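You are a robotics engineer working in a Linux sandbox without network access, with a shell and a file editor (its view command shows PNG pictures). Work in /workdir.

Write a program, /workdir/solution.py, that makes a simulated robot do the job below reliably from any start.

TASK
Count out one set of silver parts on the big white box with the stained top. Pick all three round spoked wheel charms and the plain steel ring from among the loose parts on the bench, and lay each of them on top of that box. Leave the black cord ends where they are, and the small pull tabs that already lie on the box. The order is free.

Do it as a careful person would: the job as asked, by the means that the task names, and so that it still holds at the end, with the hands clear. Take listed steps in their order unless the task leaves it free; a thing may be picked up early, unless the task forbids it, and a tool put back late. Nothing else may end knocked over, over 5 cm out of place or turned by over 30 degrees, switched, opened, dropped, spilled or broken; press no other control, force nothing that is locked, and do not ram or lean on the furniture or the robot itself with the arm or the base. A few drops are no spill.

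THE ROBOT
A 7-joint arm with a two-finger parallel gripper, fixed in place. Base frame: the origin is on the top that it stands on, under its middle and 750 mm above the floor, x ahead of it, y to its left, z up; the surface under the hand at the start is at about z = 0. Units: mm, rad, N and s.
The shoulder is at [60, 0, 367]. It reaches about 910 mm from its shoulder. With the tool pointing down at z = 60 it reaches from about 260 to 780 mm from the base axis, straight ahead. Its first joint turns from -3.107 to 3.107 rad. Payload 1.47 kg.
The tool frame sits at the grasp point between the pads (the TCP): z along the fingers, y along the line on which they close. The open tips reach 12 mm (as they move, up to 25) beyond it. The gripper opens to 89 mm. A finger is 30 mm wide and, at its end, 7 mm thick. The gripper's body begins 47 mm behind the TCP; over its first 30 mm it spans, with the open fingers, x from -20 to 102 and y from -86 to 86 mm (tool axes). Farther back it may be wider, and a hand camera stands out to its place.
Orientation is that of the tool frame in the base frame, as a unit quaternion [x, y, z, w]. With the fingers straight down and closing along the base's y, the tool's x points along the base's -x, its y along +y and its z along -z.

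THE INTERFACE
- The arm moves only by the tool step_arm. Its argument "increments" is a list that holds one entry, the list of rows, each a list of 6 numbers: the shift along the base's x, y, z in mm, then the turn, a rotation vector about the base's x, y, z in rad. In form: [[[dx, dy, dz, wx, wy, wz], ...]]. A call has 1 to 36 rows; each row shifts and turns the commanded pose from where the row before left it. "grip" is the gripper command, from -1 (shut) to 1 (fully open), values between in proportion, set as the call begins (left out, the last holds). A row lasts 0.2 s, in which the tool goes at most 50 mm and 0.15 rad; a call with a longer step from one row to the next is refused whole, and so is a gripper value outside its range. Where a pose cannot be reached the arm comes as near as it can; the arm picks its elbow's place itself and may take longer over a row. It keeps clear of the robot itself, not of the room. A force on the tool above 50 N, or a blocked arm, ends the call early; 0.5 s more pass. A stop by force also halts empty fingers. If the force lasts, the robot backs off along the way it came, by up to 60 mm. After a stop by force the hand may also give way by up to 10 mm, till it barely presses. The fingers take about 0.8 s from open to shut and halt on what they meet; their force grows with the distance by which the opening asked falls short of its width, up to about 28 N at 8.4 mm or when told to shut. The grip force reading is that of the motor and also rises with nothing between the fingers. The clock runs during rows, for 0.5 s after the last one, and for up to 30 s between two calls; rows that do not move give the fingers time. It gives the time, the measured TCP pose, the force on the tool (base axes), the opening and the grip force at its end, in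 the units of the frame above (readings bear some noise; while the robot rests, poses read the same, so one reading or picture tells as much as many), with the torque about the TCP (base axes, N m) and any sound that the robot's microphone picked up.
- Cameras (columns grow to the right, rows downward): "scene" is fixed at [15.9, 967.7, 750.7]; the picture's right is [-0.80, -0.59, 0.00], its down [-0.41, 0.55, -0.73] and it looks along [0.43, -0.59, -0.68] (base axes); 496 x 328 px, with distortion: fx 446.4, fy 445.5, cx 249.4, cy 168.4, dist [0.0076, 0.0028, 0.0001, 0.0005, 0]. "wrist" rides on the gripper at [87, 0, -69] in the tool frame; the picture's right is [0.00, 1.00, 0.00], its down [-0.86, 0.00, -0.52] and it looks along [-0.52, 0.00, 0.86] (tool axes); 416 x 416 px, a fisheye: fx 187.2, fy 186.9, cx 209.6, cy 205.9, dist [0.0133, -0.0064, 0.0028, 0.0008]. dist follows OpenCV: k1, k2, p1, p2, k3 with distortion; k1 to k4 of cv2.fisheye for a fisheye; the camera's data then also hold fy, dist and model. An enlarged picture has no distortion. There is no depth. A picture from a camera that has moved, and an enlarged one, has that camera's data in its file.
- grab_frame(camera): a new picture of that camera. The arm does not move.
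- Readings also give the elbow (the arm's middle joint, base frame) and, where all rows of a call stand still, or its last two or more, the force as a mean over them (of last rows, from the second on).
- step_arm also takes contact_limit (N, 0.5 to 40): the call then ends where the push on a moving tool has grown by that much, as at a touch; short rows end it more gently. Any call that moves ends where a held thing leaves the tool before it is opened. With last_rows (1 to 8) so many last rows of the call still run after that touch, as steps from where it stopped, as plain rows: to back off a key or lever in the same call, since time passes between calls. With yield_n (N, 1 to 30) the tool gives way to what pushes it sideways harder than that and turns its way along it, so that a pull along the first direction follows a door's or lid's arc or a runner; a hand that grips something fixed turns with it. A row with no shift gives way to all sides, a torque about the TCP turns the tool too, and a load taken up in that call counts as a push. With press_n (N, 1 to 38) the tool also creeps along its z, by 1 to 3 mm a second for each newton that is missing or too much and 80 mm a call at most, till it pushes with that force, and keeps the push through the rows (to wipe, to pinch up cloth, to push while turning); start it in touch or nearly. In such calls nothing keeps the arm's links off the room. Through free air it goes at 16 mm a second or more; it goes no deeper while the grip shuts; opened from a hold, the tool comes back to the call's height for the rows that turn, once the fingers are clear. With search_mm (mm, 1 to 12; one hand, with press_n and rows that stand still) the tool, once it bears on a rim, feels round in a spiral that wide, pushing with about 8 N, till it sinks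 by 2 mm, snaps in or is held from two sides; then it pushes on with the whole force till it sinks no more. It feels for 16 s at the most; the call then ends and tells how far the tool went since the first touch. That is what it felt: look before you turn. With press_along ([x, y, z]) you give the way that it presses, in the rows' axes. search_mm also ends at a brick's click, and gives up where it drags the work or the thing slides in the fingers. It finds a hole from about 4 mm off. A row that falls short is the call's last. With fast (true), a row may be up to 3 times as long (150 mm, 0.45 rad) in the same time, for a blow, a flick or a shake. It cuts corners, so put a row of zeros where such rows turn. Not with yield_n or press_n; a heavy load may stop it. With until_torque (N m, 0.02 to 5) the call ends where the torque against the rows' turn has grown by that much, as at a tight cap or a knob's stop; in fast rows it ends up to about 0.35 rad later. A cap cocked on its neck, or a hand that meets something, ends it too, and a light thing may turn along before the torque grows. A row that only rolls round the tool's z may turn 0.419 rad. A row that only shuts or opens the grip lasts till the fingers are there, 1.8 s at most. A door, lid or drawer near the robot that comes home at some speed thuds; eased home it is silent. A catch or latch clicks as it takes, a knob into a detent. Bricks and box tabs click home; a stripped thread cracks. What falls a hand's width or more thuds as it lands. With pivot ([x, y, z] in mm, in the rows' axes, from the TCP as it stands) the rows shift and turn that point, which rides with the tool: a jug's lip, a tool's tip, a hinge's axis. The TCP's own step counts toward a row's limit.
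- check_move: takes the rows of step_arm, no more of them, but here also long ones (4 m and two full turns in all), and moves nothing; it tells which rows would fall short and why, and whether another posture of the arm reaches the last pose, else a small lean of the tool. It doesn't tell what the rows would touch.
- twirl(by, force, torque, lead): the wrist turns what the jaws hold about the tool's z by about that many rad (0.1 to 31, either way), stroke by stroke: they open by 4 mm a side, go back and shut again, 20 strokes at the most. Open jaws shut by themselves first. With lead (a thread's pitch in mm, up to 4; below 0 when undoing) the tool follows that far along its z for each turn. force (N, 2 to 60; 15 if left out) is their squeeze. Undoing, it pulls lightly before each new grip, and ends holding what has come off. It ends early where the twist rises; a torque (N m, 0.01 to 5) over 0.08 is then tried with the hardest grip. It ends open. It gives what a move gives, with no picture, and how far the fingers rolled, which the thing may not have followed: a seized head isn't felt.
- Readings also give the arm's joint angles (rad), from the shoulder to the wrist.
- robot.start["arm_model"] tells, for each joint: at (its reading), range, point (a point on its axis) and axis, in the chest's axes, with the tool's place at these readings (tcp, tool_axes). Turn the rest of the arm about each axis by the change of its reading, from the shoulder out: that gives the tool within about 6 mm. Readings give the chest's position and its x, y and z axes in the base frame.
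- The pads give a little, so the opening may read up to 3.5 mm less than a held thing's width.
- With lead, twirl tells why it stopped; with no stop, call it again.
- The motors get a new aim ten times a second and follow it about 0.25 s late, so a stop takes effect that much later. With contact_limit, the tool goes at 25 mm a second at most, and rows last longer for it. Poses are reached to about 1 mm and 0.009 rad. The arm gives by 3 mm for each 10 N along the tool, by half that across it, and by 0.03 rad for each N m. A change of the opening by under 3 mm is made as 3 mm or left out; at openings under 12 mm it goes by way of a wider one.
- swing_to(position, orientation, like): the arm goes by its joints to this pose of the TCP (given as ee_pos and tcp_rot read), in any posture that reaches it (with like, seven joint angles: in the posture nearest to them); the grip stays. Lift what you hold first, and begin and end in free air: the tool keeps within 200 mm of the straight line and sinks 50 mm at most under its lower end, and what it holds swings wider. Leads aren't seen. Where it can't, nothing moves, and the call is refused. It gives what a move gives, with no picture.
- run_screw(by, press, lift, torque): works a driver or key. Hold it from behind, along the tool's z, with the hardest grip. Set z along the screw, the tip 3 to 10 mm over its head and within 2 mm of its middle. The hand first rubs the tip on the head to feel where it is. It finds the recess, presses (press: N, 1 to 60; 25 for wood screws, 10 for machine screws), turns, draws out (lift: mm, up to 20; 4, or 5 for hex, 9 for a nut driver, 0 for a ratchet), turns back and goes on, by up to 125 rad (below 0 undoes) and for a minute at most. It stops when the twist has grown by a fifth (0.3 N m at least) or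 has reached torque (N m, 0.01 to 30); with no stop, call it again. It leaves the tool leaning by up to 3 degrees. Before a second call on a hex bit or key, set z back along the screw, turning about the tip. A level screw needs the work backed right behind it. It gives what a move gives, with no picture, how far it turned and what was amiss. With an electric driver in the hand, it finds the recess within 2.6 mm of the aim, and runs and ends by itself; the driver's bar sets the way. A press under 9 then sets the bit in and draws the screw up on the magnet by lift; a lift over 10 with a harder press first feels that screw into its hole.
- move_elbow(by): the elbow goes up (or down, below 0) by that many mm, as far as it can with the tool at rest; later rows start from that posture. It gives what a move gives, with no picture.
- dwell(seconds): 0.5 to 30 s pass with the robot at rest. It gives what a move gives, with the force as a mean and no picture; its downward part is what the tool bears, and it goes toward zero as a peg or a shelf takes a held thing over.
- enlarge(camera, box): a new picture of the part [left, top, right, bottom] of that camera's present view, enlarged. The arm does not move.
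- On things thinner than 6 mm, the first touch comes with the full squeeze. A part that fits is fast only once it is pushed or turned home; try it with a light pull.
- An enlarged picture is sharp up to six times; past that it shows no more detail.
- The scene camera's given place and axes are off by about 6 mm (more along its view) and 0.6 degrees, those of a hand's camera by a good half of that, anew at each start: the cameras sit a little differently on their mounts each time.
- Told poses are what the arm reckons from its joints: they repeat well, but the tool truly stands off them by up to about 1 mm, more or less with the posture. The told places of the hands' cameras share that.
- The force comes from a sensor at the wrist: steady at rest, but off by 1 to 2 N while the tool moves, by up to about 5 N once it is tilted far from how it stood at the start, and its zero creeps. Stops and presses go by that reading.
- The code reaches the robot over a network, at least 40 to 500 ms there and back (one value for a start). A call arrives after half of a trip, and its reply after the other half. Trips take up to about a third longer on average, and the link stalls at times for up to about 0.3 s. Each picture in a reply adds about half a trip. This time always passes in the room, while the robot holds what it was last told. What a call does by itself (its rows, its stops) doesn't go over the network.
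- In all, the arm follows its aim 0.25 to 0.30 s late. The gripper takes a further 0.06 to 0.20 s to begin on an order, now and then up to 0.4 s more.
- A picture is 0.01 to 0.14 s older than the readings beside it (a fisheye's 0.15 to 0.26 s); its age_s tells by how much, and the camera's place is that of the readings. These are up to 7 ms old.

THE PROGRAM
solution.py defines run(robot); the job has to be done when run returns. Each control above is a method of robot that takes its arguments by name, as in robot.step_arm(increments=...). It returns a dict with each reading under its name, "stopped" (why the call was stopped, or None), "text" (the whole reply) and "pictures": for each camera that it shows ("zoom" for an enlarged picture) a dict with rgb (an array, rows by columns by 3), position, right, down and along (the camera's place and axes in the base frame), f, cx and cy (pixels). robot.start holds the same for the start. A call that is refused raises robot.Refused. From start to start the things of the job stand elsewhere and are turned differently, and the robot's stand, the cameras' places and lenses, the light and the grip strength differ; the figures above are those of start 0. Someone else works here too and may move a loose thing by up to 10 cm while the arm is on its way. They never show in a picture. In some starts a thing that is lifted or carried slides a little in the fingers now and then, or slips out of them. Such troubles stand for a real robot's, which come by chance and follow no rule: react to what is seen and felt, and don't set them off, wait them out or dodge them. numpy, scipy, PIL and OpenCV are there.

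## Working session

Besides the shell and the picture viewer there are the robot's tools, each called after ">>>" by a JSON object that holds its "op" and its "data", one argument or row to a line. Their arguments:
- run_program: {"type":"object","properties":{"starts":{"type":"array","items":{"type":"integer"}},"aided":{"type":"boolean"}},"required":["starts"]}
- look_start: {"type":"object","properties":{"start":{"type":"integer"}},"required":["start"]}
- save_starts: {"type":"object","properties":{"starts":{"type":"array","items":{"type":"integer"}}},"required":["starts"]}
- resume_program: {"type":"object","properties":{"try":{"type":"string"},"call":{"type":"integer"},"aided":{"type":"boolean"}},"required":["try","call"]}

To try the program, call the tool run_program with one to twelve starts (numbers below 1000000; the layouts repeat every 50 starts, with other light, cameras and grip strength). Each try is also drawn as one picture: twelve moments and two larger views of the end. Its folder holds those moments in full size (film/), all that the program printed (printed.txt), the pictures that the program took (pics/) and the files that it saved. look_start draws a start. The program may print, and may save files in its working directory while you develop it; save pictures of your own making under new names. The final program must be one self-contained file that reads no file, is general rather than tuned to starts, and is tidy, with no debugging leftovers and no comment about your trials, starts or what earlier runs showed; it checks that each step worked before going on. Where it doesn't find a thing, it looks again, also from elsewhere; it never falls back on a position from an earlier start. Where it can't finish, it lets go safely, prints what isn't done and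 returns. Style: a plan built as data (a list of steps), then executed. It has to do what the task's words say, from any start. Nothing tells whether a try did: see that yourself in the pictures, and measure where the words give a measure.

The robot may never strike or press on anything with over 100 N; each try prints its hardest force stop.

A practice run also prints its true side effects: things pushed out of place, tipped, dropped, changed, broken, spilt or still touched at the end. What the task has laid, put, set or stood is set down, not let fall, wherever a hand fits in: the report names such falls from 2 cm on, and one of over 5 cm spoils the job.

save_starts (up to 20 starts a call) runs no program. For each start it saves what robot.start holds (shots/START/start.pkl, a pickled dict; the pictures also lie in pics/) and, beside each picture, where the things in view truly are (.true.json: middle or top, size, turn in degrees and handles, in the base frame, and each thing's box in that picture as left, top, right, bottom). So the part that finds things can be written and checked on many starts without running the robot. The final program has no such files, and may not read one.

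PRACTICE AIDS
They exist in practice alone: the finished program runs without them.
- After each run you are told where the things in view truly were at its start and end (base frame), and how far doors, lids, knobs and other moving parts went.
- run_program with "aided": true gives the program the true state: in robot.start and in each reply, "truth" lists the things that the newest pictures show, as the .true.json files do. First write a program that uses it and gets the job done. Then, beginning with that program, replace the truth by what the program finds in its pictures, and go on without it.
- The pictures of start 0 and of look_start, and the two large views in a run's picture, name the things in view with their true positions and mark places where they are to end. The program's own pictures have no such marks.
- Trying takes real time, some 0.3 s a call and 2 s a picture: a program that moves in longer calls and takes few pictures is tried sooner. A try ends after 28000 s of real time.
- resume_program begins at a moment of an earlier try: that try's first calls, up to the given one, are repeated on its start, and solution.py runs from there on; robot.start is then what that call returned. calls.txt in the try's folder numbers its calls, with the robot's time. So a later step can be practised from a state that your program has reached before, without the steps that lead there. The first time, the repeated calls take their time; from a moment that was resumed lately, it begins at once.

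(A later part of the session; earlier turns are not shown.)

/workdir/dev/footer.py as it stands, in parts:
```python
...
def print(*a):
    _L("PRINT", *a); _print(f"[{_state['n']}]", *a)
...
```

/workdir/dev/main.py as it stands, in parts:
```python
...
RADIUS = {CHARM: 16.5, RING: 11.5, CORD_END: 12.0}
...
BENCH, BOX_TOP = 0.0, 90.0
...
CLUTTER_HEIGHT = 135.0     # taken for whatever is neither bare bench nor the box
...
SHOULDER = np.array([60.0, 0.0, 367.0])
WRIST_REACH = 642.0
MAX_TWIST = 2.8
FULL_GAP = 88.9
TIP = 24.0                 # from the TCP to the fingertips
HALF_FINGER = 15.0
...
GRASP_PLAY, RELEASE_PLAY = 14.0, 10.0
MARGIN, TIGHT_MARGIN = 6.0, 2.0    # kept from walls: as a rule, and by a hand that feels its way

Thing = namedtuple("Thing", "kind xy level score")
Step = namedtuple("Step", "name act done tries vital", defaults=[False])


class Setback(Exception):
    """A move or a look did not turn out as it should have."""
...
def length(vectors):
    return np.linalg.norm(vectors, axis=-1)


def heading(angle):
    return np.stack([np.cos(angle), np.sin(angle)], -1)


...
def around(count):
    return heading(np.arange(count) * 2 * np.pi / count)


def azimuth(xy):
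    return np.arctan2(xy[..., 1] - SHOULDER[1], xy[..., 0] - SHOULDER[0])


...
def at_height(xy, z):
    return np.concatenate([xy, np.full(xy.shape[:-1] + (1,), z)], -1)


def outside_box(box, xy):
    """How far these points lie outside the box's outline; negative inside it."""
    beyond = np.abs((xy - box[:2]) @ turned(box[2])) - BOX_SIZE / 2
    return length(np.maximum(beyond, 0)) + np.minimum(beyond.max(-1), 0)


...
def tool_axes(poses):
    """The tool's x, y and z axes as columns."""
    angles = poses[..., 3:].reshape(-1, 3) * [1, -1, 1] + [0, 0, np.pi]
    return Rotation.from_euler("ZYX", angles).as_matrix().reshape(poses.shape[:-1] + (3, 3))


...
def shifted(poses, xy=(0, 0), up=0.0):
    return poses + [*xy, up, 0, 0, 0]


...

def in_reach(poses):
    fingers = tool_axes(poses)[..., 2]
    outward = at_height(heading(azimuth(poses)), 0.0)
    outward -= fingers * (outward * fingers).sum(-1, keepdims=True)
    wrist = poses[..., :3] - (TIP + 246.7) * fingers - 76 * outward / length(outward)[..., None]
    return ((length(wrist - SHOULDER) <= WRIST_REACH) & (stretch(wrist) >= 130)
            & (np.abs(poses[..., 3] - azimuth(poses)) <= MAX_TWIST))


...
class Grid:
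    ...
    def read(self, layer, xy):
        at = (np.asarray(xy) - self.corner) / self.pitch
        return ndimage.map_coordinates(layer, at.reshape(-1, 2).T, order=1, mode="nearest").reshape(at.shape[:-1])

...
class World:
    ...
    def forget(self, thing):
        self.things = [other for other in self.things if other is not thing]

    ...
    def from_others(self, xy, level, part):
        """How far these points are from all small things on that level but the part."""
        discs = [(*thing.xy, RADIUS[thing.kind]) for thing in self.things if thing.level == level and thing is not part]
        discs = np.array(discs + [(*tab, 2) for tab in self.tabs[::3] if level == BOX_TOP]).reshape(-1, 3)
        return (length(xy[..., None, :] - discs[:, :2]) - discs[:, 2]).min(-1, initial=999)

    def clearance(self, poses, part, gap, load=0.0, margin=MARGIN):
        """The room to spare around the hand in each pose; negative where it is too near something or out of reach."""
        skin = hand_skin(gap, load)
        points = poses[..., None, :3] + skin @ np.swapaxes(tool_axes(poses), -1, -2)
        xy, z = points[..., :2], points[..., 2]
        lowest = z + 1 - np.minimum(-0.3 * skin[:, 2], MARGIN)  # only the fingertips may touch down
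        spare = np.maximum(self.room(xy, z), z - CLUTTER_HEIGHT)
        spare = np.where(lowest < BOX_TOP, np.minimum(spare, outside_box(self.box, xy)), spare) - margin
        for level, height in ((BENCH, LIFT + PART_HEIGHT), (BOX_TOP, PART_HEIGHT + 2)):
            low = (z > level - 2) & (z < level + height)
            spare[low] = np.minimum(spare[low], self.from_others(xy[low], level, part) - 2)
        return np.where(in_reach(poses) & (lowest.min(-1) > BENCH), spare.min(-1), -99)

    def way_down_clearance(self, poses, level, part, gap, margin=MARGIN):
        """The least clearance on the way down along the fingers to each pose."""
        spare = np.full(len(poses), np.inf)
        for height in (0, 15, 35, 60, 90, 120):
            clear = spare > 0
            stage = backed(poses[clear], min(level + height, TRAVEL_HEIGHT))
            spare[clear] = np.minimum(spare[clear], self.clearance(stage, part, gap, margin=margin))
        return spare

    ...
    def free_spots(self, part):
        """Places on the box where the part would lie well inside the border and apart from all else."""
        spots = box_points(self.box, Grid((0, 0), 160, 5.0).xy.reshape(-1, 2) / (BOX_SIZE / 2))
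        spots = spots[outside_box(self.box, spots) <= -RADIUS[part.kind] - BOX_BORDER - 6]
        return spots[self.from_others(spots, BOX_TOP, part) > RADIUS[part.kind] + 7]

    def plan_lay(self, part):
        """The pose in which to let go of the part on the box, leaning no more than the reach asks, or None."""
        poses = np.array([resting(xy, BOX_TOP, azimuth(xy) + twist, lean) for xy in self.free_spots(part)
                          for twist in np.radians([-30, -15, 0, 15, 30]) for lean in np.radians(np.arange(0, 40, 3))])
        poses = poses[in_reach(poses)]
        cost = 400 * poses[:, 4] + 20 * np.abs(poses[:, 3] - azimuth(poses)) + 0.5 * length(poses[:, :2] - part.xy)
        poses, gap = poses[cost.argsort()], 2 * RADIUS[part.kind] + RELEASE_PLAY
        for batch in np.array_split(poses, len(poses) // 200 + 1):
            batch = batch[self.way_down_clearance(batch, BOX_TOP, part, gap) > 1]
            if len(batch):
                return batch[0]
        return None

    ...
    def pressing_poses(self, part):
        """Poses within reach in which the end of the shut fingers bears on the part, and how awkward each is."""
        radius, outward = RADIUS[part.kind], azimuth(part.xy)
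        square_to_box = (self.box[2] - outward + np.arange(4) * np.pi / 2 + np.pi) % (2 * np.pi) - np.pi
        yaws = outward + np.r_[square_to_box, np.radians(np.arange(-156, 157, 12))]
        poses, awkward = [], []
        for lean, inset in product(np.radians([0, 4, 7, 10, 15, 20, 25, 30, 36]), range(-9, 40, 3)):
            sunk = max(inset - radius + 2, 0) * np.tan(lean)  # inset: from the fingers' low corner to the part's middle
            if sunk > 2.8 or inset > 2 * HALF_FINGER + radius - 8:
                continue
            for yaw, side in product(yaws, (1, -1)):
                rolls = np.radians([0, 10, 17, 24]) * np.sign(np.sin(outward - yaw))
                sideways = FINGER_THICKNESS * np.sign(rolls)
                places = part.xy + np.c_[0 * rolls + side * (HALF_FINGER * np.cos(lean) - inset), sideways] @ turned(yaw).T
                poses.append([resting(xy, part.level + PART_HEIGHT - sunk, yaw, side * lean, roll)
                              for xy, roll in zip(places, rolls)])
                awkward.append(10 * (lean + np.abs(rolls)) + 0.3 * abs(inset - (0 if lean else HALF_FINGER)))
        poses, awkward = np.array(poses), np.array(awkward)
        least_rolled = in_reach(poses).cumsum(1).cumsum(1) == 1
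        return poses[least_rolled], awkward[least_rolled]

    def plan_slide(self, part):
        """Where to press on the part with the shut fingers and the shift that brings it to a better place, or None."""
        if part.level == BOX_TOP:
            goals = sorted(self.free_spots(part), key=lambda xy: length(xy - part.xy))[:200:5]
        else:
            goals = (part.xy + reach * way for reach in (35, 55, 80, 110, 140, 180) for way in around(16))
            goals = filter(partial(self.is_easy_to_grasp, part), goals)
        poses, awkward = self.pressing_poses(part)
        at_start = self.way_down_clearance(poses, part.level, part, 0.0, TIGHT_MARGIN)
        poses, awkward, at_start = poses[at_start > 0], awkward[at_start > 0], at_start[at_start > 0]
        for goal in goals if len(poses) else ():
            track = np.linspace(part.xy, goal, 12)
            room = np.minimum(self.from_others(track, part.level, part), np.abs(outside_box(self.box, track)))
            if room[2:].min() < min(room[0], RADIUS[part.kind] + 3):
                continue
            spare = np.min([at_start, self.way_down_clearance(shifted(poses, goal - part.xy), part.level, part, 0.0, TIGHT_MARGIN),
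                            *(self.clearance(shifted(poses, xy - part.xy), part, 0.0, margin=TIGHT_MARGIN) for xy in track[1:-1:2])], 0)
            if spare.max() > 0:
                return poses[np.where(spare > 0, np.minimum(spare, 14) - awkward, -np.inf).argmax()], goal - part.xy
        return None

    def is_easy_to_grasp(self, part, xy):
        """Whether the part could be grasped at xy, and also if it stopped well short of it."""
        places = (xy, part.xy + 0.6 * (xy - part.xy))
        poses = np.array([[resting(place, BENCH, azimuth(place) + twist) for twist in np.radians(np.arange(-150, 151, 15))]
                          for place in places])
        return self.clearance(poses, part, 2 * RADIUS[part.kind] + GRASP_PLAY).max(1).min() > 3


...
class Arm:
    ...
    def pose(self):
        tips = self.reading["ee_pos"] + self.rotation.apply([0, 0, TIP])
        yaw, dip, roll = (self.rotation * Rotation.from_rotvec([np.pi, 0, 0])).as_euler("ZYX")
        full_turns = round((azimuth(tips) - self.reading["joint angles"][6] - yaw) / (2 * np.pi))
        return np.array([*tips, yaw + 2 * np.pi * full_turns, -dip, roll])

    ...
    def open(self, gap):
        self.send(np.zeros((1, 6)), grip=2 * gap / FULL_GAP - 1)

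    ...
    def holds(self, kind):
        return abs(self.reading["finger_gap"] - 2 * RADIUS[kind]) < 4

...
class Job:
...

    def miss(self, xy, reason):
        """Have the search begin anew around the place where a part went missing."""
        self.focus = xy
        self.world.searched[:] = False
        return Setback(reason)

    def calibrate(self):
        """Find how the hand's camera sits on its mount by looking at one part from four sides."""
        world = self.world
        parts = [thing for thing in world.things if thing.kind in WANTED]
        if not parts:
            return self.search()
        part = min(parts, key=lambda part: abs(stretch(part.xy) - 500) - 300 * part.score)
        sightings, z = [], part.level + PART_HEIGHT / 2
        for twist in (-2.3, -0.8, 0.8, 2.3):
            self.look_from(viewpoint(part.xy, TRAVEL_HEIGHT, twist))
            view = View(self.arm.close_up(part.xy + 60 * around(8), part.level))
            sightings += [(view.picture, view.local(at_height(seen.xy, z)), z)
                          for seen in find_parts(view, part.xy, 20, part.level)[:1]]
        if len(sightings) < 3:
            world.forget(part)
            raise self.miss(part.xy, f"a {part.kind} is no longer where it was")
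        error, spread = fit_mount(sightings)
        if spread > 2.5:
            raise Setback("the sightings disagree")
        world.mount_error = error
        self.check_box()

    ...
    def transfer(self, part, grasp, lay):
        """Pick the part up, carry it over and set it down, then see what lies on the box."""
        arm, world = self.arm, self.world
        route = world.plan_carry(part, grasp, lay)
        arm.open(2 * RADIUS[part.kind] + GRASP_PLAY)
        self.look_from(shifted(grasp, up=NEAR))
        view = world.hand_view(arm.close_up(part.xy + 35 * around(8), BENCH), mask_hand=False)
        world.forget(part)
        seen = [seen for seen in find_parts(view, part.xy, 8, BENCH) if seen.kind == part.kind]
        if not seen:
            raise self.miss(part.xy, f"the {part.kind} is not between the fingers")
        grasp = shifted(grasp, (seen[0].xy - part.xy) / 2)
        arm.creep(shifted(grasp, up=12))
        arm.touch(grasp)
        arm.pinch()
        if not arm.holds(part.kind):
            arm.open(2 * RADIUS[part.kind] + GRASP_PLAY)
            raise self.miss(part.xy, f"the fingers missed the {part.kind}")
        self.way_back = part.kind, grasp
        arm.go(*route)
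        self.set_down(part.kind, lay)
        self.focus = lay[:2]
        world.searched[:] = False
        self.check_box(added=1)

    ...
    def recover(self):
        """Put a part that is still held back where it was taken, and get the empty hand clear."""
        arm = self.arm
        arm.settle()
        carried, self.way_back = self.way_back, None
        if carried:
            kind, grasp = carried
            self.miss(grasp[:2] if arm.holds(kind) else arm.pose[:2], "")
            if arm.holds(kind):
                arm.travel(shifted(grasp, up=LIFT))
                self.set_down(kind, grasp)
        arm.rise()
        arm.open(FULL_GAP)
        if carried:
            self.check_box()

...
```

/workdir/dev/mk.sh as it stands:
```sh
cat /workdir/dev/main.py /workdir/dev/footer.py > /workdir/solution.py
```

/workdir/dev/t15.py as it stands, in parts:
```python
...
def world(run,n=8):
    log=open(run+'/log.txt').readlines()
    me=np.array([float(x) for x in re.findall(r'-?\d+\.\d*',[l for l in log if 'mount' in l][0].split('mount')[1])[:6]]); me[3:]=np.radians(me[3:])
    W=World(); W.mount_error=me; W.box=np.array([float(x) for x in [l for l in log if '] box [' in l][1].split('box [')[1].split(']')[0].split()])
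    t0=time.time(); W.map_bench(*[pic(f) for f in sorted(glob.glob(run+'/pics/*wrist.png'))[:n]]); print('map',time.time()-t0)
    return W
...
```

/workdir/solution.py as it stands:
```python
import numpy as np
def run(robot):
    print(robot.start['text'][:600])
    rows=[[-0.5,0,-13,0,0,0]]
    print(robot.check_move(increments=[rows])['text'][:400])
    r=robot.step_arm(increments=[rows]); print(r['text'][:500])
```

```bash
cd /workdir/dev; python3 - <<'E'
s=open('main.py').read()
def rep(a,b,n=1):
    global s
    assert s.count(a)>=1,a
    if n==1: assert s.count(a)==1,(a,s.count(a))
    s=s.replace(a,b)
rep('''MARGIN, TIGHT_MARGIN = 6.0, 2.0    # kept from walls: as a rule, and by a hand that feels its way
''','')
rep('''Step = namedtuple("Step", "name act done tries vital", defaults=[False])
''','''Step = namedtuple("Step", "name act done tries vital", defaults=[False])
Care = namedtuple("Care", "margin overhang")  # the gap kept from walls, and the share of unseen overhang allowed for
WARY, TIGHT, BY_FEEL = Care(6.0, 1.0), Care(2.0, 1.0), Care(2.0, 0.25)
''')
rep("load=0.0, margin=MARGIN):","load=0.0, care=WARY):")
rep("np.minimum(-0.3 * skin[:, 2], MARGIN)","np.minimum(-0.3 * skin[:, 2], WARY.margin)")
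rep("np.maximum(self.room(xy, z), z - CLUTTER_HEIGHT)","np.maximum(self.room(xy, z * care.overhang), z - CLUTTER_HEIGHT)")
rep("spare) - margin","spare) - care.margin")
rep("part, gap, margin=MARGIN):","part, gap, care=WARY):")
rep("gap, margin=margin))","gap, care=care))")
rep("np.radians([0, 10, 17, 24])","np.radians([0, 10, 17, 24, 30, 36])")
a=s.index('    def plan_slide'); b=s.index('    def is_easy_to_grasp')
s=s[:a]+'''    def slide_goals(self, part):
        """Better places that the part can be drawn to in a straight line, the nearest first."""
        if part.level == BOX_TOP:
            goals = sorted(self.free_spots(part), key=lambda xy: length(xy - part.xy))[:200:5]
        else:
            goals = (part.xy + reach * way for reach in (35, 55, 80, 110, 140, 180) for way in around(16))
        for goal in goals:
            track = np.linspace(part.xy, goal, 12)
            room = np.minimum(self.from_others(track, part.level, part), np.abs(outside_box(self.box, track)))
            if room[2:].min() >= min(room[0], RADIUS[part.kind] + 3):
                if part.level == BOX_TOP or self.is_easy_to_grasp(part, goal):
                    yield goal

    def plan_slide(self, part):
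        """Where to press on the part with the shut fingers and the shift that brings it to a better place, or None."""
        shifts = [goal - part.xy for goal in self.slide_goals(part)]
        poses, awkward = self.pressing_poses(part)
        for care in (TIGHT, BY_FEEL):
            at_start = self.way_down_clearance(poses, part.level, part, 0.0, care)
            merit = np.where(at_start > 0, np.minimum(at_start, 14) - awkward, -np.inf)
            best = poses[merit.argsort()[::-1][:min((at_start > 0).sum(), 150)]]
            for shift in shifts:
                spare = [self.clearance(shifted(best, share * shift), part, 0.0, care=care) for share in (0.1, 0.3, 0.5, 0.75)]
                clear = np.min([*spare, self.way_down_clearance(shifted(best, shift), part.level, part, 0.0, care)], 0) > 0
                if clear.any():
                    return best[clear][0], shift
        return None

'''+s[b:]
open('main.py','w').write(s)
E
python3 - <<'E'
import sys; sys.path.insert(0,'/workdir/dev')
from main import *
try: print(tool_axes(np.zeros((0,6))).shape)
except Exception as e: print('ERR',e)
E
time python3 t15.py
```

```text
(0, 3, 3)
map 2.6899003982543945
rim [59, 58, 54, 50, 50, 47, 47, 52, 60, 66]
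steel ring (535, 568) slide (array([-9.21,  0.56,  4.05]), array([176.52, -10.  ,  -0.  ]), array([-80.,   0.])) 2.9
wheel charm (530, 620) slide (array([-14.24,   8.84,   5.92]), array([172.84, -10.  , -17.  ]), array([-129.34,  -53.58])) 2.5
steel ring (538, 660) slide None 2.2
wheel charm (527, 525) slide (array([-4.59,  2.01,  9.48]), array([156.35, -30.  ,  -0.  ]), array([-101.63,   42.1 ])) 2.5
wheel charm (447, 404) slide (array([13.69, -3.35,  9.13]), array([166.23, -20.  ,  -0.  ]), array([-24.75,  24.75])) 3.4
wheel charm (480, 390) slide (array([12.11, -0.74, 12.82]), array([176.52, -36.  ,  -0.  ]), array([-77.78,  77.78])) 2.9
wheel charm (495, 390) slide (array([-2.85,  0.31, 12.45]), array([173.88, -36.  ,  -0.  ]), array([-98.99,  98.99])) 2.8
wheel charm (505, 470) slide (array([-2.86,  0.17, 12.45]), array([176.52, -36.  ,  -0.  ]), array([-110.,    0.])) 2.7
steel ring (490, 280) slide (array([ 9.02,  1.44, 12.82]), array([189.07, -36.  ,  -0.  ]), array([-101.63,   42.1 ])) 2.9
steel ring (505, 480) slide (array([ 3.08,  0.61, 12.82]), array([191.17, -36.  ,  -0.  ]), array([-77.78,  77.78])) 2.4
wheel charm (480, 740) slide None 1.7
wheel charm (300, 750) slide (array([-0.03,  7.  ,  6.85]), array([180.26,   0.  , -24.  ]), array([ -53.58, -129.34])) 4.1
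(320, 540) route [(320, 540, 16, 0), (464, 634, 20, 15), (464, 634, 110, 15), (583, 582, 110, 15)] 11 1.0
(400, 280) route [(400, 280, 16, 0), (478, 658, 22, 22), (478, 658, 112, 22), (583, 582, 110, 15)] 16 1.0
box (560, 570) slide (array([ 6.89, 12.3 , 99.13]), array([60.74, 20.  , -0.  ]), array([21.92, -3.36])) 1.9
box (558, 640) slide (array([ 5.8 ,  3.93, 97.5 ]), array([-55.89,   0.  ,  30.  ]), array([28.17, -3.49])) 2.5
box (600, 520) slide (array([ 4.04, 22.74, 99.13]), array([79.92, 20.  , -0.  ]), array([ 0.67, 25.46])) 1.1
map 2.2223763465881348
rim [53, 49, 52, 53, 50, 49, 50, 49, 52, 56]
steel ring (535, 568) slide (array([-16.  ,  17.88,   4.  ]), array([131.83,   0.  ,  -0.  ]), array([ 0., 80.])) 2.7
wheel charm (530, 620) slide (array([-10.16,  11.35,   3.87]), array([131.83, -10.  ,  -0.  ]), array([-21.05,  50.81])) 2.7
steel ring (538, 660) slide (array([-10.79,  22.55,   5.22]), array([131.83,   0.  , -10.  ]), array([-50.81,  21.05])) 2.5
wheel charm (527, 525) slide (array([-0.92,  2.71, 12.45]), array([108.77, -36.  ,  -0.  ]), array([-166.3 ,   68.88])) 2.6
wheel charm (447, 404) slide (array([  9.4 , -10.5 ,   9.13]), array([131.83, -20.  ,  -0.  ]), array([ 0., 35.])) 3.6
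wheel charm (480, 390) slide (array([ 8.09, -9.04, 12.82]), array([131.83, -36.  ,  -0.  ]), array([-42.1 , 101.63])) 3.0
wheel charm (495, 390) slide (array([-2.38,  1.59, 12.45]), array([146.33, -36.  ,  -0.  ]), array([-77.78,  77.78])) 3.0
wheel charm (505, 470) slide (array([-1.91,  2.13, 12.45]), array([131.83, -36.  ,  -0.  ]), array([  0., 140.])) 2.8
steel ring (490, 280) slide (array([ 4.19, -4.49, 12.82]), array([133.02, -36.  ,  -0.  ]), array([-42.1 , 101.63])) 2.8
steel ring (505, 480) slide (array([ 2.19, -2.24, 12.82]), array([134.39, -36.  ,  -0.  ]), array([  0., 140.])) 2.8
wheel charm (480, 740) slide (array([12.33,  4.08, 11.5 ]), array([198.32, -30.  ,  -0.  ]), array([-166.3 ,  -68.88])) 3.3
wheel charm (300, 750) slide None 4.3
(320, 540) route [(396, 510, 16, 0), (570, 495, 16, 0), (570, 495, 106, 0), (587, 326, 106, 0)] 12 1.2
(400, 280) route [(269, 269, 16, 0), (535, 488, 16, 0), (535, 488, 106, 0), (587, 326, 106, 0)] 16 1.1
box (560, 570) slide (array([ 0.,  0., 94.]), array([10.42, -0.  ,  0.  ]), array([ 18.85, -18.2 ])) 3.5
box (558, 640) slide (array([14.62, -3.21, 95.05]), array([167.62,  -4.  ,  -0.  ]), array([ 22.92, -22.43])) 3.6
box (600, 520) slide (array([11.15,  9.98, 95.05]), array([41.83,  4.  , -0.  ]), array([17.29, 17.59])) 1.5
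real	1m33.443s
user	1m25.085s
sys	0m5.499s
```

```bash
cd /workdir/dev; python3 - <<'E'
s=open('main.py').read()
def rep(a,b,n=1):
    global s
    assert s.count(a)>=1,a
    if n==1: assert s.count(a)==1,(a,s.count(a))
    s=s.replace(a,b)
rep('''def in_reach(poses):
    fingers = tool_axes(poses)[..., 2]
    outward = at_height(heading(azimuth(poses)), 0.0)
    outward -= fingers * (outward * fingers).sum(-1, keepdims=True)
    wrist = poses[..., :3] - (TIP + 246.7) * fingers - 76 * outward / length(outward)[..., None]
''','''def wrist_place(poses):
    fingers = tool_axes(poses)[..., 2]
    outward = at_height(heading(azimuth(poses)), 0.0)
    outward -= fingers * (outward * fingers).sum(-1, keepdims=True)
    return poses[..., :3] - WRIST_BACK * fingers - WRIST_ASIDE * outward / length(outward)[..., None]


def in_reach(poses):
    wrist = wrist_place(poses)
''')
rep('''WRIST_REACH = 642.0
''','''WRIST_REACH = 642.0
WRIST_BACK, WRIST_ASIDE = 270.7, 76.0  # the wrist joint's place from the fingertips
WRIST_RADIUS = 60.0
''')
rep('''        return np.where(in_reach(poses) & (lowest.min(-1) > BENCH), spare.min(-1), -99)
''','''        wrist = wrist_place(poses)
        wrist_is_free = np.maximum(self.room(wrist[..., :2]), wrist[..., 2] - CLUTTER_HEIGHT) > WRIST_RADIUS
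        return np.where(in_reach(poses) & wrist_is_free & (lowest.min(-1) > BENCH), spare.min(-1), -99)
''')
rep("[0, 4, 7, 10, 15, 20, 25, 30, 36]","[0, 4, 7, 10, 15, 20, 25, 30, 36, 44, 52]")
rep('''for lean in np.radians(np.arange(0, 40, 3))])
        poses = poses[in_reach(poses)]''','''for lean in np.radians(np.arange(0, 40, 3))])
        poses = poses.reshape(-1, 6)
        poses = poses[in_reach(poses)]''')
rep('''    def miss(self, xy, reason):
        """Have the search begin anew around the place where a part went missing."""
        self.focus = xy
        self.world.searched[:] = False
        return Setback(reason)
''','''    def search_anew(self, xy):
        self.focus = xy
        self.world.searched[:] = False

    def miss(self, part, reason):
        """Forget a part that has gone missing, and have the search for it begin where it was."""
        self.world.forget(part)
        self.search_anew(part.xy)
        return Setback(f"the {part.kind} {reason}")
''')
rep('''            world.forget(part)
            raise self.miss(part.xy, f"a {part.kind} is no longer where it was")''','''            raise self.miss(part, "is no longer where it was")''')
rep('''        raise self.miss(part.xy, f"a {part.kind} is no longer where it was")''','''        raise self.miss(part, "is no longer where it was")''')
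rep('''        world.forget(part)
        seen = [seen''','''        seen = [seen''')
rep('''raise self.miss(part.xy, f"the {part.kind} is not between the fingers")''','''raise self.miss(part, "is not between the fingers")''')
rep('''raise self.miss(part.xy, f"the fingers missed the {part.kind}")
''','''raise self.miss(part, "was not caught by the fingers")
        world.forget(part)
''')
rep('''        self.focus = lay[:2]
        world.searched[:] = False
''','''        self.search_anew(lay[:2])
''')
rep('''self.miss(grasp[:2] if arm.holds(kind) else arm.pose[:2], "")''','''self.search_anew(grasp[:2] if arm.holds(kind) else arm.pose[:2])''')
open('main.py','w').write(s)
E
time python3 t15.py 2>&1 | grep -v route; sed -n 55,82p ../runs/012_start11/calls.txt | cut -c1-140
```

```text
map 2.5850977897644043
rim [59, 58, 54, 50, 50, 47, 47, 52, 60, 66]
steel ring (535, 568) slide (array([ 0.23, -0.01, 15.82]), array([-3.48, 52.  ,  0.  ]), array([-80.,   0.])) 2.4
wheel charm (530, 620) slide (array([-14.24,   8.84,   5.92]), array([172.84, -10.  , -17.  ]), array([-129.34,  -53.58])) 2.5
steel ring (538, 660) slide None 2.3
wheel charm (527, 525) slide (array([-4.59,  2.01,  9.48]), array([156.35, -30.  ,  -0.  ]), array([-101.63,   42.1 ])) 2.6
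wheel charm (447, 404) slide (array([13.69, -3.35,  9.13]), array([166.23, -20.  ,  -0.  ]), array([-24.75,  24.75])) 3.5
wheel charm (480, 390) slide (array([12.11, -0.74, 12.82]), array([176.52, -36.  ,  -0.  ]), array([-77.78,  77.78])) 3.2
wheel charm (495, 390) slide (array([-2.85,  0.31, 12.45]), array([173.88, -36.  ,  -0.  ]), array([-98.99,  98.99])) 3.0
wheel charm (505, 470) slide (array([-2.86,  0.17, 12.45]), array([176.52, -36.  ,  -0.  ]), array([-110.,    0.])) 3.0
steel ring (490, 280) slide (array([ 9.02,  1.44, 12.82]), array([189.07, -36.  ,  -0.  ]), array([-101.63,   42.1 ])) 3.0
steel ring (505, 480) slide (array([ 3.08,  0.61, 12.82]), array([191.17, -36.  ,  -0.  ]), array([-77.78,  77.78])) 2.9
wheel charm (480, 740) slide None 1.9
wheel charm (300, 750) slide (array([4.09, 5.68, 6.85]), array([144.26,  -0.  , -24.  ]), array([ -53.58, -129.34])) 4.7
box (560, 570) slide (array([ 4.18, 13.46, 99.13]), array([72.74, 20.  , -0.  ]), array([21.92, -3.36])) 2.5
box (558, 640) slide (array([ 5.8 ,  3.93, 97.5 ]), array([124.11,   0.  , -30.  ]), array([28.17, -3.49])) 3.0
box (600, 520) slide (array([ 4.04, 22.74, 99.13]), array([79.92, 20.  , -0.  ]), array([ 0.67, 25.46])) 1.4
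map 2.555145025253296
rim [53, 49, 52, 53, 50, 49, 50, 49, 52, 56]
steel ring (535, 568) slide (array([-16.  ,  17.88,   4.  ]), array([131.83,   0.  ,  -0.  ]), array([ 0., 80.])) 3.3
wheel charm (530, 620) slide (array([-10.16,  11.35,   3.87]), array([131.83, -10.  ,  -0.  ]), array([-21.05,  50.81])) 3.0
steel ring (538, 660) slide (array([-10.79,  22.55,   5.22]), array([131.83,   0.  , -10.  ]), array([-50.81,  21.05])) 2.6
wheel charm (527, 525) slide (array([-0.92,  2.71, 12.45]), array([108.77, -36.  ,  -0.  ]), array([-166.3 ,   68.88])) 2.7
wheel charm (447, 404) slide (array([  9.4 , -10.5 ,   9.13]), array([131.83, -20.  ,  -0.  ]), array([ 0., 35.])) 3.5
wheel charm (480, 390) slide (array([ 8.76, -8.39, 12.82]), array([136.23, -36.  ,  -0.  ]), array([-42.1 , 101.63])) 2.9
wheel charm (495, 390) slide (array([-2.38,  1.59, 12.45]), array([146.33, -36.  ,  -0.  ]), array([-77.78,  77.78])) 2.7
wheel charm (505, 470) slide (array([-1.91,  2.13, 12.45]), array([131.83, -36.  ,  -0.  ]), array([  0., 140.])) 2.4
steel ring (490, 280) slide (array([ 4.09, -4.57, 12.82]), array([131.83, -36.  ,  -0.  ]), array([-42.1 , 101.63])) 2.4
steel ring (505, 480) slide (array([ 2.19, -2.24, 12.82]), array([134.39, -36.  ,  -0.  ]), array([  0., 140.])) 2.6
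wheel charm (480, 740) slide (array([12.33,  4.08, 11.5 ]), array([198.32, -30.  ,  -0.  ]), array([-166.3 ,  -68.88])) 3.0
wheel charm (300, 750) slide None 4.5
box (560, 570) slide (array([ 0.,  0., 94.]), array([34.42,  0.  ,  0.  ]), array([ 18.85, -18.2 ])) 3.8
box (558, 640) slide (array([13.63, -6.18, 95.05]), array([155.62,  -4.  ,  -0.  ]), array([ 22.92, -22.43])) 4.2
box (600, 520) slide (array([11.15,  9.98, 95.05]), array([41.83,  4.  , -0.  ]), array([17.29, 17.59])) 1.6
55 93.0 s dwell
56 93.1 s enlarge
57 94.0 s step_arm
58 95.8 s step_arm
59 97.1 s step_arm
60 99.2 s step_arm
61 102.7 s step_arm
62 103.8 s dwell
63 105.0 s step_arm
64 106.6 s step_arm
65 108.1 s step_arm
66 109.2 s dwell
67 109.4 s enlarge
68 109.7 s enlarge
69 109.8 s enlarge
70 115.1 s step_arm
71 116.2 s dwell
72 116.3 s grab_frame
73 118.1 s enlarge
74 121.3 s step_arm
75 122.4 s dwell
76 122.5 s grab_frame
77 124.5 s enlarge
78 127.8 s dwell
79 128.6 s step_arm
80 130.1 s step_arm
81 131.2 s dwell
82 131.3 s grab_frame
real	1m37.481s
user	1m29.991s
sys	0m6.550s
```

```bash
cd /workdir; sh dev/mk.sh
```

```text
(no output)
```

>>> {"op": "resume_program", "data": {
  "try": "012_start11",
  "call": 72,
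  "aided": true
}}

```text
start 11: the program ran to its end; ended at 796 s after 310 calls; force stops 0; side effects: none; picture: runs/014_start11/film.png
truly, at the start (base frame, mm): wheel charm middle [361.0, 264.0, 2.0], turned 151.0 degrees; white counting box top top [671.0, 652.0, 90.0], turned -93.0 degrees; wheel charm middle [343.0, 330.0, 2.0], turned 127.0 degrees; wheel charm middle [441.0, 501.0, 2.0], turned -30.0 degrees; steel ring middle [314.0, 424.0, 2.0], turned 158.0 degrees; small glue bottle middle [590.0, 113.0, 9.0], turned -109.0 degrees; zip pull tab middle [609.0, 276.0, 16.0], turned -115.0 degrees; long zip puller middle [560.0, 342.0, 17.0], turned 2.0 degrees; blue tissue pack middle [714.0, 120.0, 23.0]; zip pull tab middle [593.0, 331.0, 16.0], turned 10.0 degrees; zip pull tab middle [643.0, 283.0, 15.0], turned 39.0 degrees; teardrop zip puller middle [611.0, 314.0, 12.0], turned 80.0 degrees; zip pull tab middle [630.0, 312.0, 10.0], turned -1.0 degrees; zip pull tab middle [574.0, 365.0, 16.0], turned -25.0 degrees; long zip puller middle [604.0, 348.0, 18.0], turned 25.0 degrees
truly, at the end (base frame, mm): wheel charm middle [589.0, 616.0, 92.0], turned 155.0 degrees; white counting box top top [671.0, 652.0, 90.0], turned -93.0 degrees; wheel charm middle [643.0, 569.0, 92.0], turned 126.0 degrees; wheel charm middle [589.0, 572.0, 92.0], turned -106.0 degrees; steel ring middle [590.0, 662.0, 92.0], turned 7.0 degrees; cord end middle [270.0, 400.0, 5.0], turned -50.0 degrees; long zip puller middle [560.0, 342.0, 17.0], turned 2.0 degrees; cord end middle [569.0, 287.0, 9.0], turned 36.0 degrees; cord end middle [575.0, 261.0, 9.0], turned -50.0 degrees; cord end middle [570.0, 317.0, 9.0], turned -89.0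 degrees; cord end middle [574.0, 303.0, 9.0], turned 24.0 degrees; zip pull tab middle [585.0, 266.0, 14.0], turned 9.0 degrees; cord end middle [579.0, 280.0, 9.0], turned 44.0 degrees; zip pull tab middle [582.0, 317.0, 15.0], turned -137.0 degrees; zip pull tab middle [556.0, 382.0, 11.0], turned -162.0 degrees; cord end middle [566.0, 354.0, 9.0], turned -4.0 degrees
[60] lay steel ring 1 of 1 on the box: the steel ring is no longer where it was
[79] lay steel ring 1 of 1 on the box: the steel ring is no longer where it was
[98] lay steel ring 1 of 1 on the box: the steel ring is no longer where it was
[117] lay steel ring 1 of 1 on the box: the steel ring is no longer where it was
[135] lay steel ring 1 of 1 on the box: the steel ring is no longer where it was
[201] Not done: lay steel ring 1 of 1 on the box
[310] steel ring: 1 of 1 on the box
[310] wheel charm: 3 of 3 on the box
calls 310 clock 795.8 slides 7
```

```bash
cd /workdir; cut -c1-230 runs/014_start11/log.txt | head -120
```

```text
[6 t=122.4] box [669.6  650.9    1.52] [-1.4 -1.1]  tabs 616
[10 t=128.8] bench [452. 620.] 145 wh(440,499)s0.68e[0.8 2.4] co(379,528) st(533,566)s0.68e[1.  0.6]
[14 t=134.3] bench [444. 460.] 145 wh(440,499)s0.82e[0.9 2. ] co(379,528) st(532,566)s0.76e[1.8 1.3]
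[18 t=140.0] bench [264. 712.] 145 wh(440,499)s0.82e[0.9 2. ] co(379,528) st(532,566)s0.76e[1.8 1.3]
[22 t=145.2] bench [228. 484.] 145 co(270,398) wh(440,499)s0.82e[0.9 2. ] co(379,528) st(532,566)s0.76e[1.8 1.3]
[26 t=151.5] bench [432. 324.] 145 wh(342,327)s0.81e[1.  3.3] wh(360,260)s0.71e[0.6 4. ] co(270,398) wh(440,499)s0.82e[0.9 2. ] co(379,528) st(532,566)s0.76e[1.8 1.3]
[29 t=161.1] near [('wh', [3.2, 6.1], 0.87, '[-2.3 -2.8]')]
[32 t=165.5] near [('wh', [0.1, 3.9], 0.91, '[ 0.8 -0.6]')]
[35 t=170.7] near [('wh', [2.5, 0.3], 0.78, '[-1.5  3. ]')]
[38 t=175.1] near [('wh', [5.8, 2.1], 0.83, '[-4.8  1.2]')]
[38 t=175.1] mount [ 0.64 -1.94 -0.46] [0.13 0.04 0.01] 0.25 4
[43 t=181.9] box [672.45 652.41   1.52] [1.45 0.41]  tabs 485
[47 t=190.5] bench [532.18 565.69] 105 st(535,568)s0.71e[-1.1 -0.8] wh(342,327)s0.81e[1.  3.3] wh(360,260)s0.71e[0.6 4. ] co(270,398) wh(440,499)s0.82e[0.9 2. ] co(379,528)
[47 t=190.5] lay [583.95 581.58  93.88   0.84   0.26   0.  ]
[47 t=190.5] grasp steel ring None
[47 t=190.5] SLIDE (array([533.93, 567.84,  12.01,  -0.05,   0.77,   0.  ]), array([-110.,    0.]))
[51 t=212.9] send 45 {'contact_limit': 4} -> [524.93 566.66  17.82  -0.05   0.77  -0.  ] gap 0.0 F [0.0, -0.2, 0.3] 
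[52 t=214.6] send 6 {'contact_limit': 3} -> [530.44 566.62  10.52  -0.04   0.77  -0.  ] gap 0.0 F [0.1, -0.3, 1.0] stopped in row 5: the force on the tool changed by as much a
[53 t=220.3] send 25 {'press_n': 3, 'press_along': [0, 0, -1]} -> [420.37 566.66  10.45  -0.05   0.77  -0.  ] gap 0.0 F [2.5, -0.9, 4.1] 
[60 t=229.1] bench [447.14 567.78] 105 wh(443,500)s0.74e[-1.5  0.7] co(382,530) st(537,569)s0.74e[-1.7 -0.9] wh(342,327)s0.81e[1.  3.3] wh(360,260)s0.71e[0.6 4. ] co(270,398)
[60 t=229.1] PRINT lay steel ring 1 of 1 on the box: the steel ring is no longer where it was
[66 t=237.3] bench [536.67 568.94] 105 st(537,569)s0.69e[-1.6 -0.6] wh(443,500)s0.74e[-1.5  0.7] co(382,530) wh(342,327)s0.81e[1.  3.3] wh(360,260)s0.71e[0.6 4. ] co(270,398)
[66 t=237.3] lay [583.95 581.58  93.88   0.84   0.26   0.  ]
[66 t=237.3] grasp steel ring None
[66 t=237.3] SLIDE (array([535.41, 568.68,  12.01,  -0.05,   0.77,   0.  ]), array([-110.,    0.]))
[70 t=260.9] send 45 {'contact_limit': 4} -> [526.19 571.08  18.38  -0.04   0.76  -0.  ] gap 0.0 F [-0.2, -0.3, 0.5] 
[71 t=262.8] send 6 {'contact_limit': 3} -> [532.11 570.71  10.7   -0.04   0.77  -0.01] gap 0.0 F [-0.1, -0.2, 0.6] stopped in row 6: the force on the tool changed by as much a
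[72 t=268.4] send 25 {'press_n': 3, 'press_along': [0, 0, -1]} -> [421.37 569.54  10.56  -0.04   0.78  -0.01] gap 0.0 F [1.3, -0.2, 2.6] 
[79 t=277.5] bench [448.62 568.62] 105 wh(443,500)s0.70e[-1.5  0.5] co(382,530) st(537,569)s0.71e[-1.3 -1.3] wh(342,327)s0.81e[1.  3.3] wh(360,260)s0.71e[0.6 4. ] co(270,398)
[79 t=277.5] PRINT lay steel ring 1 of 1 on the box: the steel ring is no longer where it was
[85 t=286.0] bench [537.31 569.31] 105 st(537,569)s0.69e[-0.9 -0.7] wh(443,500)s0.70e[-1.5  0.5] co(382,530) wh(342,327)s0.81e[1.  3.3] wh(360,260)s0.71e[0.6 4. ] co(270,398)
[85 t=286.0] lay [584.45 581.54  93.88   0.84   0.26   0.  ]
[85 t=286.0] grasp steel ring None
[85 t=286.0] SLIDE (array([535.65, 568.75,  12.01,  -0.05,   0.77,   0.  ]), array([-110.,    0.]))
[89 t=309.1] send 45 {'contact_limit': 4} -> [531.27 567.07  17.35  -0.05   0.77   0.  ] gap 0.0 F [-0.1, 0.0, 0.4] 
[90 t=310.6] send 5 {'contact_limit': 3} -> [533.27 568.67  11.65  -0.05   0.77   0.  ] gap 0.0 F [-0.3, -0.1, 0.2] stopped in row 4: the force on the tool changed by as much a
[91 t=316.2] send 25 {'press_n': 3, 'press_along': [0, 0, -1]} -> [423.42 568.06  10.39  -0.05   0.77   0.  ] gap 0.0 F [2.4, -0.4, 4.0] 
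[98 t=325.9] bench [448.86 568.69] 105 wh(443,500)s0.72e[-1.6  0.7] co(382,530) st(538,570)s0.72e[-1.5 -0.6] wh(342,327)s0.81e[1.  3.3] wh(360,260)s0.71e[0.6 4. ] co(270,398)
[98 t=325.9] PRINT lay steel ring 1 of 1 on the box: the steel ring is no longer where it was
[104 t=334.4] bench [537.55 569.56] 105 st(537,569)s0.69e[-1.3 -0.3] wh(443,500)s0.72e[-1.6  0.7] co(382,530) wh(342,327)s0.81e[1.  3.3] wh(360,260)s0.71e[0.6 4. ] co(270,398)
[104 t=334.4] lay [584.68 581.52  93.88   0.84   0.26   0.  ]
[104 t=334.4] grasp steel ring None
[104 t=334.4] SLIDE (array([536.06, 569.37,  12.01,  -0.05,   0.77,   0.  ]), array([-110.,    0.]))
[108 t=358.0] send 45 {'contact_limit': 4} -> [527.1  567.59  18.19  -0.06   0.77   0.  ] gap 0.0 F [0.1, 0.0, 0.8] 
[109 t=359.7] send 6 {'contact_limit': 3} -> [532.98 568.89  11.08  -0.06   0.76   0.  ] gap 0.0 F [0.0, -0.2, 0.8] stopped in row 5: the force on the tool changed by as much a
[110 t=365.3] send 25 {'press_n': 3, 'press_along': [0, 0, -1]} -> [422.07 569.49  10.65  -0.05   0.77   0.  ] gap 0.0 F [2.2, -0.3, 4.1] 
[117 t=375.6] bench [449.27 569.31] 105 wh(443,501)s0.70e[-1.5  0.4] co(382,530) st(537,570)s0.74e[-1.2 -1.2] wh(342,327)s0.81e[1.  3.3] wh(360,260)s0.71e[0.6 4. ] co(270,398)
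[117 t=375.6] PRINT lay steel ring 1 of 1 on the box: the steel ring is no longer where it was
[123 t=384.3] bench [537.24 570.25] 105 st(537,570)s0.70e[-1.1 -0.7] wh(443,501)s0.70e[-1.5  0.4] co(382,530) wh(342,327)s0.81e[1.  3.3] wh(360,260)s0.71e[0.6 4. ] co(270,398)
[123 t=384.3] lay [584.68 581.52  93.88   0.84   0.26   0.  ]
[123 t=384.3] grasp steel ring None
[123 t=384.3] SLIDE (array([523.42, 579.18,   4.53,   2.97,  -0.12,  -0.17]), array([-110.,    0.]))
[126 t=404.0] send 35 {'contact_limit': 4} -> [521.84 576.22  12.46   2.96  -0.13  -0.17] gap 0.0 F [0.1, 0.0, 0.1] 
[127 t=405.6] send 6 {'contact_limit': 3} -> [522.55 578.19   4.54   2.97  -0.12  -0.17] gap 0.0 F [0.2, 0.3, 0.3] stopped in row 5: the force on the tool changed by as much a
[128 t=411.3] send 25 {'press_n': 3, 'press_along': [0, 0, -1]} -> [412.36 577.68   2.74   2.96  -0.12  -0.17] gap 0.0 F [1.7, -0.3, 2.3] 
[135 t=421.7] bench [449.1  569.68] 105 wh(442,500)s0.72e[-1.4  0.5] co(382,530) st(514,571)s0.77e[-1.9 -0.7] wh(342,327)s0.81e[1.  3.3] wh(360,260)s0.71e[0.6 4. ] co(270,398)
[135 t=421.7] PRINT lay steel ring 1 of 1 on the box: the steel ring is no longer where it was
[141 t=430.0] bench [513.86 570.7 ] 105 wh(442,500)s0.72e[-1.2  0.8] st(513,570)s0.76e[-1.5 -0.5] co(382,530) wh(342,327)s0.81e[1.  3.3] wh(360,260)s0.71e[0.6 4. ] co(270,398)
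[141 t=430.0] lay [584.68 581.52  93.88   0.84   0.26   0.  ]
[141 t=430.0] grasp steel ring None
[141 t=430.0] SLIDE (array([517.78, 568.86,  10.34,  -0.36,   0.44,   0.  ]), array([-80.,   0.]))
[144 t=450.4] send 36 {'contact_limit': 4} -> [515.71 571.18  17.55  -0.36   0.44   0.  ] gap 0.0 F [-0.1, 0.1, 0.1] 
[145 t=452.0] send 5 {'contact_limit': 3} -> [517.01 570.28  10.45  -0.36   0.44   0.  ] gap 0.0 F [0.7, -0.2, 1.3] stopped in row 5: the force on the tool changed by as much a
[146 t=456.4] send 19 {'press_n': 3, 'press_along': [0, 0, -1]} -> [436.11 570.28   6.75  -0.36   0.44   0.  ] gap 0.0 F [0.9, 0.2, 1.8] 
[153 t=465.0] bench [336. 568.] 145 wh(443,501)s0.68e[-1.9 -0.1] co(382,530) wh(342,327)s0.81e[1.  3.3] wh(360,260)s0.71e[0.6 4. ] co(270,398)
[157 t=471.6] bench [436. 424.] 145 wh(442,501)s0.83e[-0.9 -0.3] wh(344,329)s0.65e[-0.8  1.1] co(381,530) wh(360,260)s0.71e[0.6 4. ] co(270,398)
[161 t=480.3] bench [400. 720.] 145 wh(442,501)s0.83e[-0.9 -0.3] wh(344,329)s0.65e[-0.8  1.1] co(381,530) wh(360,260)s0.71e[0.6 4. ] co(270,398)
[165 t=488.3] bench [212. 380.] 145 wh(345,330)s0.64e[-1.9 -0.2] co(271,400) wh(442,501)s0.83e[-0.9 -0.3] co(381,530) wh(360,260)s0.71e[0.6 4. ]
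[169 t=496.0] bench [172. 724.] 145 wh(345,330)s0.64e[-1.9 -0.2] co(271,400) wh(442,501)s0.83e[-0.9 -0.3] co(381,530) wh(360,260)s0.71e[0.6 4. ]
[173 t=505.2] bench [436. 208.] 145 wh(362,264)s0.85e[-0.8  0.2] wh(345,330)s0.64e[-1.9 -0.2] co(271,400) wh(442,501)s0.83e[-0.9 -0.3] co(381,530)
[177 t=513.2] bench [104. 528.] 145 wh(362,264)s0.85e[-0.8  0.2] wh(345,330)s0.64e[-1.9 -0.2] co(271,400) wh(442,501)s0.83e[-0.9 -0.3] co(381,530)
[181 t=520.7] bench [228. 172.] 145 wh(362,264)s0.85e[-0.8  0.2] wh(345,330)s0.64e[-1.9 -0.2] co(271,400) wh(442,501)s0.83e[-0.9 -0.3] co(381,530)
[185 t=529.5] bench [544.  44.] 145 wh(362,264)s0.85e[-0.8  0.2] wh(345,330)s0.64e[-1.9 -0.2] co(271,400) wh(442,501)s0.83e[-0.9 -0.3] co(381,530)
[189 t=540.0] bench [ -4. 740.] 145 wh(362,264)s0.85e[-0.8  0.2] wh(345,330)s0.64e[-1.9 -0.2] co(271,400) wh(442,501)s0.83e[-0.9 -0.3] co(381,530)
[193 t=547.8] bench [ 36. 336.] 145 wh(362,264)s0.85e[-0.8  0.2] wh(345,330)s0.64e[-1.9 -0.2] co(271,400) wh(442,501)s0.83e[-0.9 -0.3] co(381,530)
[197 t=560.0] bench [772.   0.] 145 wh(362,264)s0.85e[-0.8  0.2] wh(345,330)s0.64e[-1.9 -0.2] co(271,400) wh(442,501)s0.83e[-0.9 -0.3] co(381,530)
[201 t=570.3] bench [348.   8.] 145 wh(362,264)s0.85e[-0.8  0.2] wh(345,330)s0.64e[-1.9 -0.2] co(271,400) wh(442,501)s0.83e[-0.9 -0.3] co(381,530)
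[201 t=570.3] PRINT Not done: lay steel ring 1 of 1 on the box
[205 t=578.4] bench [441.89 501.26] 105 wh(442,501)s0.82e[-1.2 -0.2] co(382,530) st(504,571)s0.85e[-1.3 -0.8] wh(362,264)s0.85e[-0.8  0.2] wh(345,330)s0.64e[-1.9 -0.2] co(271,400)
[205 t=578.4] lay [589.19 571.29  93.88   1.09   0.26   0.  ]
[205 t=578.4] grasp wheel charm [442.23 501.2    0.     2.39   0.     0.  ]
[205 t=578.4] route [[442.2, 501.2, 16.0, 2.4, 0.0, 0.0], [433.9, 640.4, 19.9, 1.1, 0.3, 0.0], [433.9, 640.4, 109.9, 1.1, 0.3, 0.0], [589.2, 571.3, 109.9, 1.1, 0.3, 0.0]]
[208 t=594.0] send 31 {'contact_limit': 4} -> [441.86 501.02  25.3    2.39   0.     0.  ] gap 46.8 F [0.3, 0.2, 0.1] 
[210 t=595.1] near [('wh', [1.4, -0.3], 0.7, '[-2.7  0.1]')]
[211 t=596.6] send 3 {'contact_limit': 4} -> [443.67 501.26  12.2    2.39   0.    -0.  ] gap 46.8 F [0.0, 0.5, 0.0] 
[212 t=598.5] send 7 {'contact_limit': 3} -> [443.16 501.12  -0.7    2.39   0.     0.  ] gap 46.8 F [0.2, -0.4, 0.7] stopped in row 6: the force on the tool changed by as much a
[214 t=601.9] send 5 {'press_n': 4, 'grip': -1} -> [443.77 501.66   0.8    2.39   0.    -0.  ] gap 33.6 F [0.2, 0.0, 3.8] 
[216 t=609.2] send 8 {'contact_limit': 3} -> [588.47 570.49  94.69   1.08   0.26  -0.  ] gap 33.6 F [0.0, -0.3, 0.8] stopped in row 7: the force on the tool changed by as much a
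[225 t=618.0] box [672.   652.47   1.52] [1.   0.47] wh(590,572)s0.84e[-0.9 -0. ] tabs 493
[229 t=627.3] bench [361.8  263.84] 105 wh(344,330)s0.87e[-1.4 -0.1] wh(363,264)s0.85e[-1.6  0.2] co(382,530) st(504,571)s0.85eNone co(271,400)
[229 t=627.3] lay [590.17 616.36  96.1    0.86   0.42   0.  ]
[229 t=627.3] grasp wheel charm [362.64 263.83   0.     0.86   0.     0.  ]
[229 t=627.3] route [[362.6, 263.8, 16.0, 0.9, 0.0, 0.0], [376.4, 240.1, 16.0, 0.9, 0.0, 0.0], [463.0, 643.4, 22.1, 0.9, 0.4, 0.0], [463.0, 643.4, 112.1, 0.9, 0.4, 0.0], [590.2, 616.4, 112.1, 0.9, 0.4, 0.0]]
[232 t=642.0] send 32 {'contact_limit': 4} -> [362.34 263.92  23.5    0.86   0.    -0.  ] gap 47.7 F [0.2, 0.0, -0.1] 
[234 t=643.1] near [('wh', [-0.2, -1.1], 0.73, '[-1.5  1.2]')]
[235 t=644.6] send 3 {'contact_limit': 4} -> [363.12 262.56  11.3    0.86  -0.    -0.  ] gap 47.7 F [0.2, 0.2, -0.2] 
[236 t=646.5] send 7 {'contact_limit': 3} -> [362.67 263.35  -0.8    0.86  -0.     0.01] gap 47.7 F [0.1, -0.2, 0.6] stopped in row 7: the force on the tool changed by as much a
[238 t=650.2] send 5 {'press_n': 4, 'grip': -1} -> [363.04 264.62   0.7    0.86   0.    -0.  ] gap 33.2 F [-0.8, 0.5, 5.1] 
[240 t=657.4] send 8 {'contact_limit': 3} -> [589.98 616.98  96.88   0.86   0.42   0.01] gap 32.8 F [0.1, 0.7, 0.8] stopped in row 8: the force on the tool changed by as much a
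[249 t=665.8] box [672.41 652.63   1.52] [1.41 0.63] wh(590,616)s0.85e[-1.  -0.3] wh(590,572)s0.81e[-1.3 -0.2] tabs 588
[253 t=674.5] bench [344.42 330.1 ] 105 wh(344,330)s0.84e[-1.4  0.2] co(271,400) co(382,530) st(504,571)s0.85eNone
[253 t=674.5] lay [643.26 568.96  97.5    1.3    0.52   0.  ]
[253 t=674.5] grasp wheel charm [344.42 329.84   0.     1.3    0.     0.  ]
[253 t=674.5] route [[344.4, 329.8, 16.0, 1.3, 0.0, 0.0], [393.8, 399.4, 16.0, 1.3, 0.0, 0.0], [437.9, 612.6, 23.5, 1.3, 0.5, 0.0], [437.9, 612.6, 113.5, 1.3, 0.5, 0.0], [643.3, 569.0, 113.5, 1.3, 0.5, 0.0]]
[256 t=687.8] send 31 {'contact_limit': 4} -> [344.64 329.13  25.5    1.3    0.    -0.  ] gap 46.8 F [0.6, 0.3, -0.4] 
[258 t=688.9] near [('wh', [0.8, -0.3], 0.71, '[-2.2  0.5]')]
[259 t=690.4] send 3 {'contact_limit': 4} -> [345.34 330.13  11.8    1.3    0.    -0.  ] gap 46.8 F [0.7, 0.0, -0.3] 
[260 t=692.4] send 7 {'contact_limit': 3} -> [344.   329.8   -0.6    1.29  -0.     0.  ] gap 46.8 F [0.4, 0.1, 0.8] stopped in row 7: the force on the tool changed by as much a
[262 t=695.8] send 5 {'press_n': 4, 'grip': -1} -> [344.51 330.07   1.     1.29   0.     0.  ] gap 34.0 F [0.1, 0.8, 4.7] 
[264 t=701.6] send 8 {'contact_limit': 3} -> [643.77 568.61  99.27   1.3    0.53  -0.  ] gap 34.0 F [0.1, 0.8, -0.1] stopped in row 7: the force on the tool changed by as much a
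[273 t=709.9] box [672.66 652.71   1.52] [1.66 0.71] wh(590,616)s0.82e[-1.1 -0.3] wh(591,572)s0.81e[-1.6 -0.2] wh(645,569)s0.79e[-1.4 -0.2] tabs 434
[277 t=719.1] bench [504.34 570.82] 105 st(505,570)s0.76e[-1.5 -0.4] co(271,400) co(382,530)
[277 t=719.1] lay [587.98 661.63  98.17   0.9    0.58   0.  ]
[277 t=719.1] grasp steel ring None
[277 t=719.1] SLIDE (array([518.01, 568.56,  10.34,  -0.14,   0.44,   0.  ]), array([-55.,   0.]))
[280 t=739.3] send 36 {'contact_limit': 4} -> [515.45 568.69  18.35  -0.14   0.44   0.  ] gap 0.0 F [0.1, -0.1, 0.6] 
[281 t=741.2] send 6 {'contact_limit': 3} -> [517.95 569.29   7.35  -0.14   0.44   0.  ] gap 0.0 F [0.3, -0.2, 0.7] stopped in row 6: the force on the tool changed by as much a
[282 t=744.7] send 14 {'press_n': 3, 'press_along': [0, 0, -1]} -> [461.99 569.04   6.67  -0.14   0.44   0.  ] gap 0.0 F [1.7, 0.2, 2.7] 
[289 t=753.4] bench [460.55 570.44] 105 co(382,530) st(452,569)s0.75e[-1.6  0.6] co(271,400)
[289 t=753.4] lay [587.98 661.63  98.17   0.9    0.58   0.  ]
```

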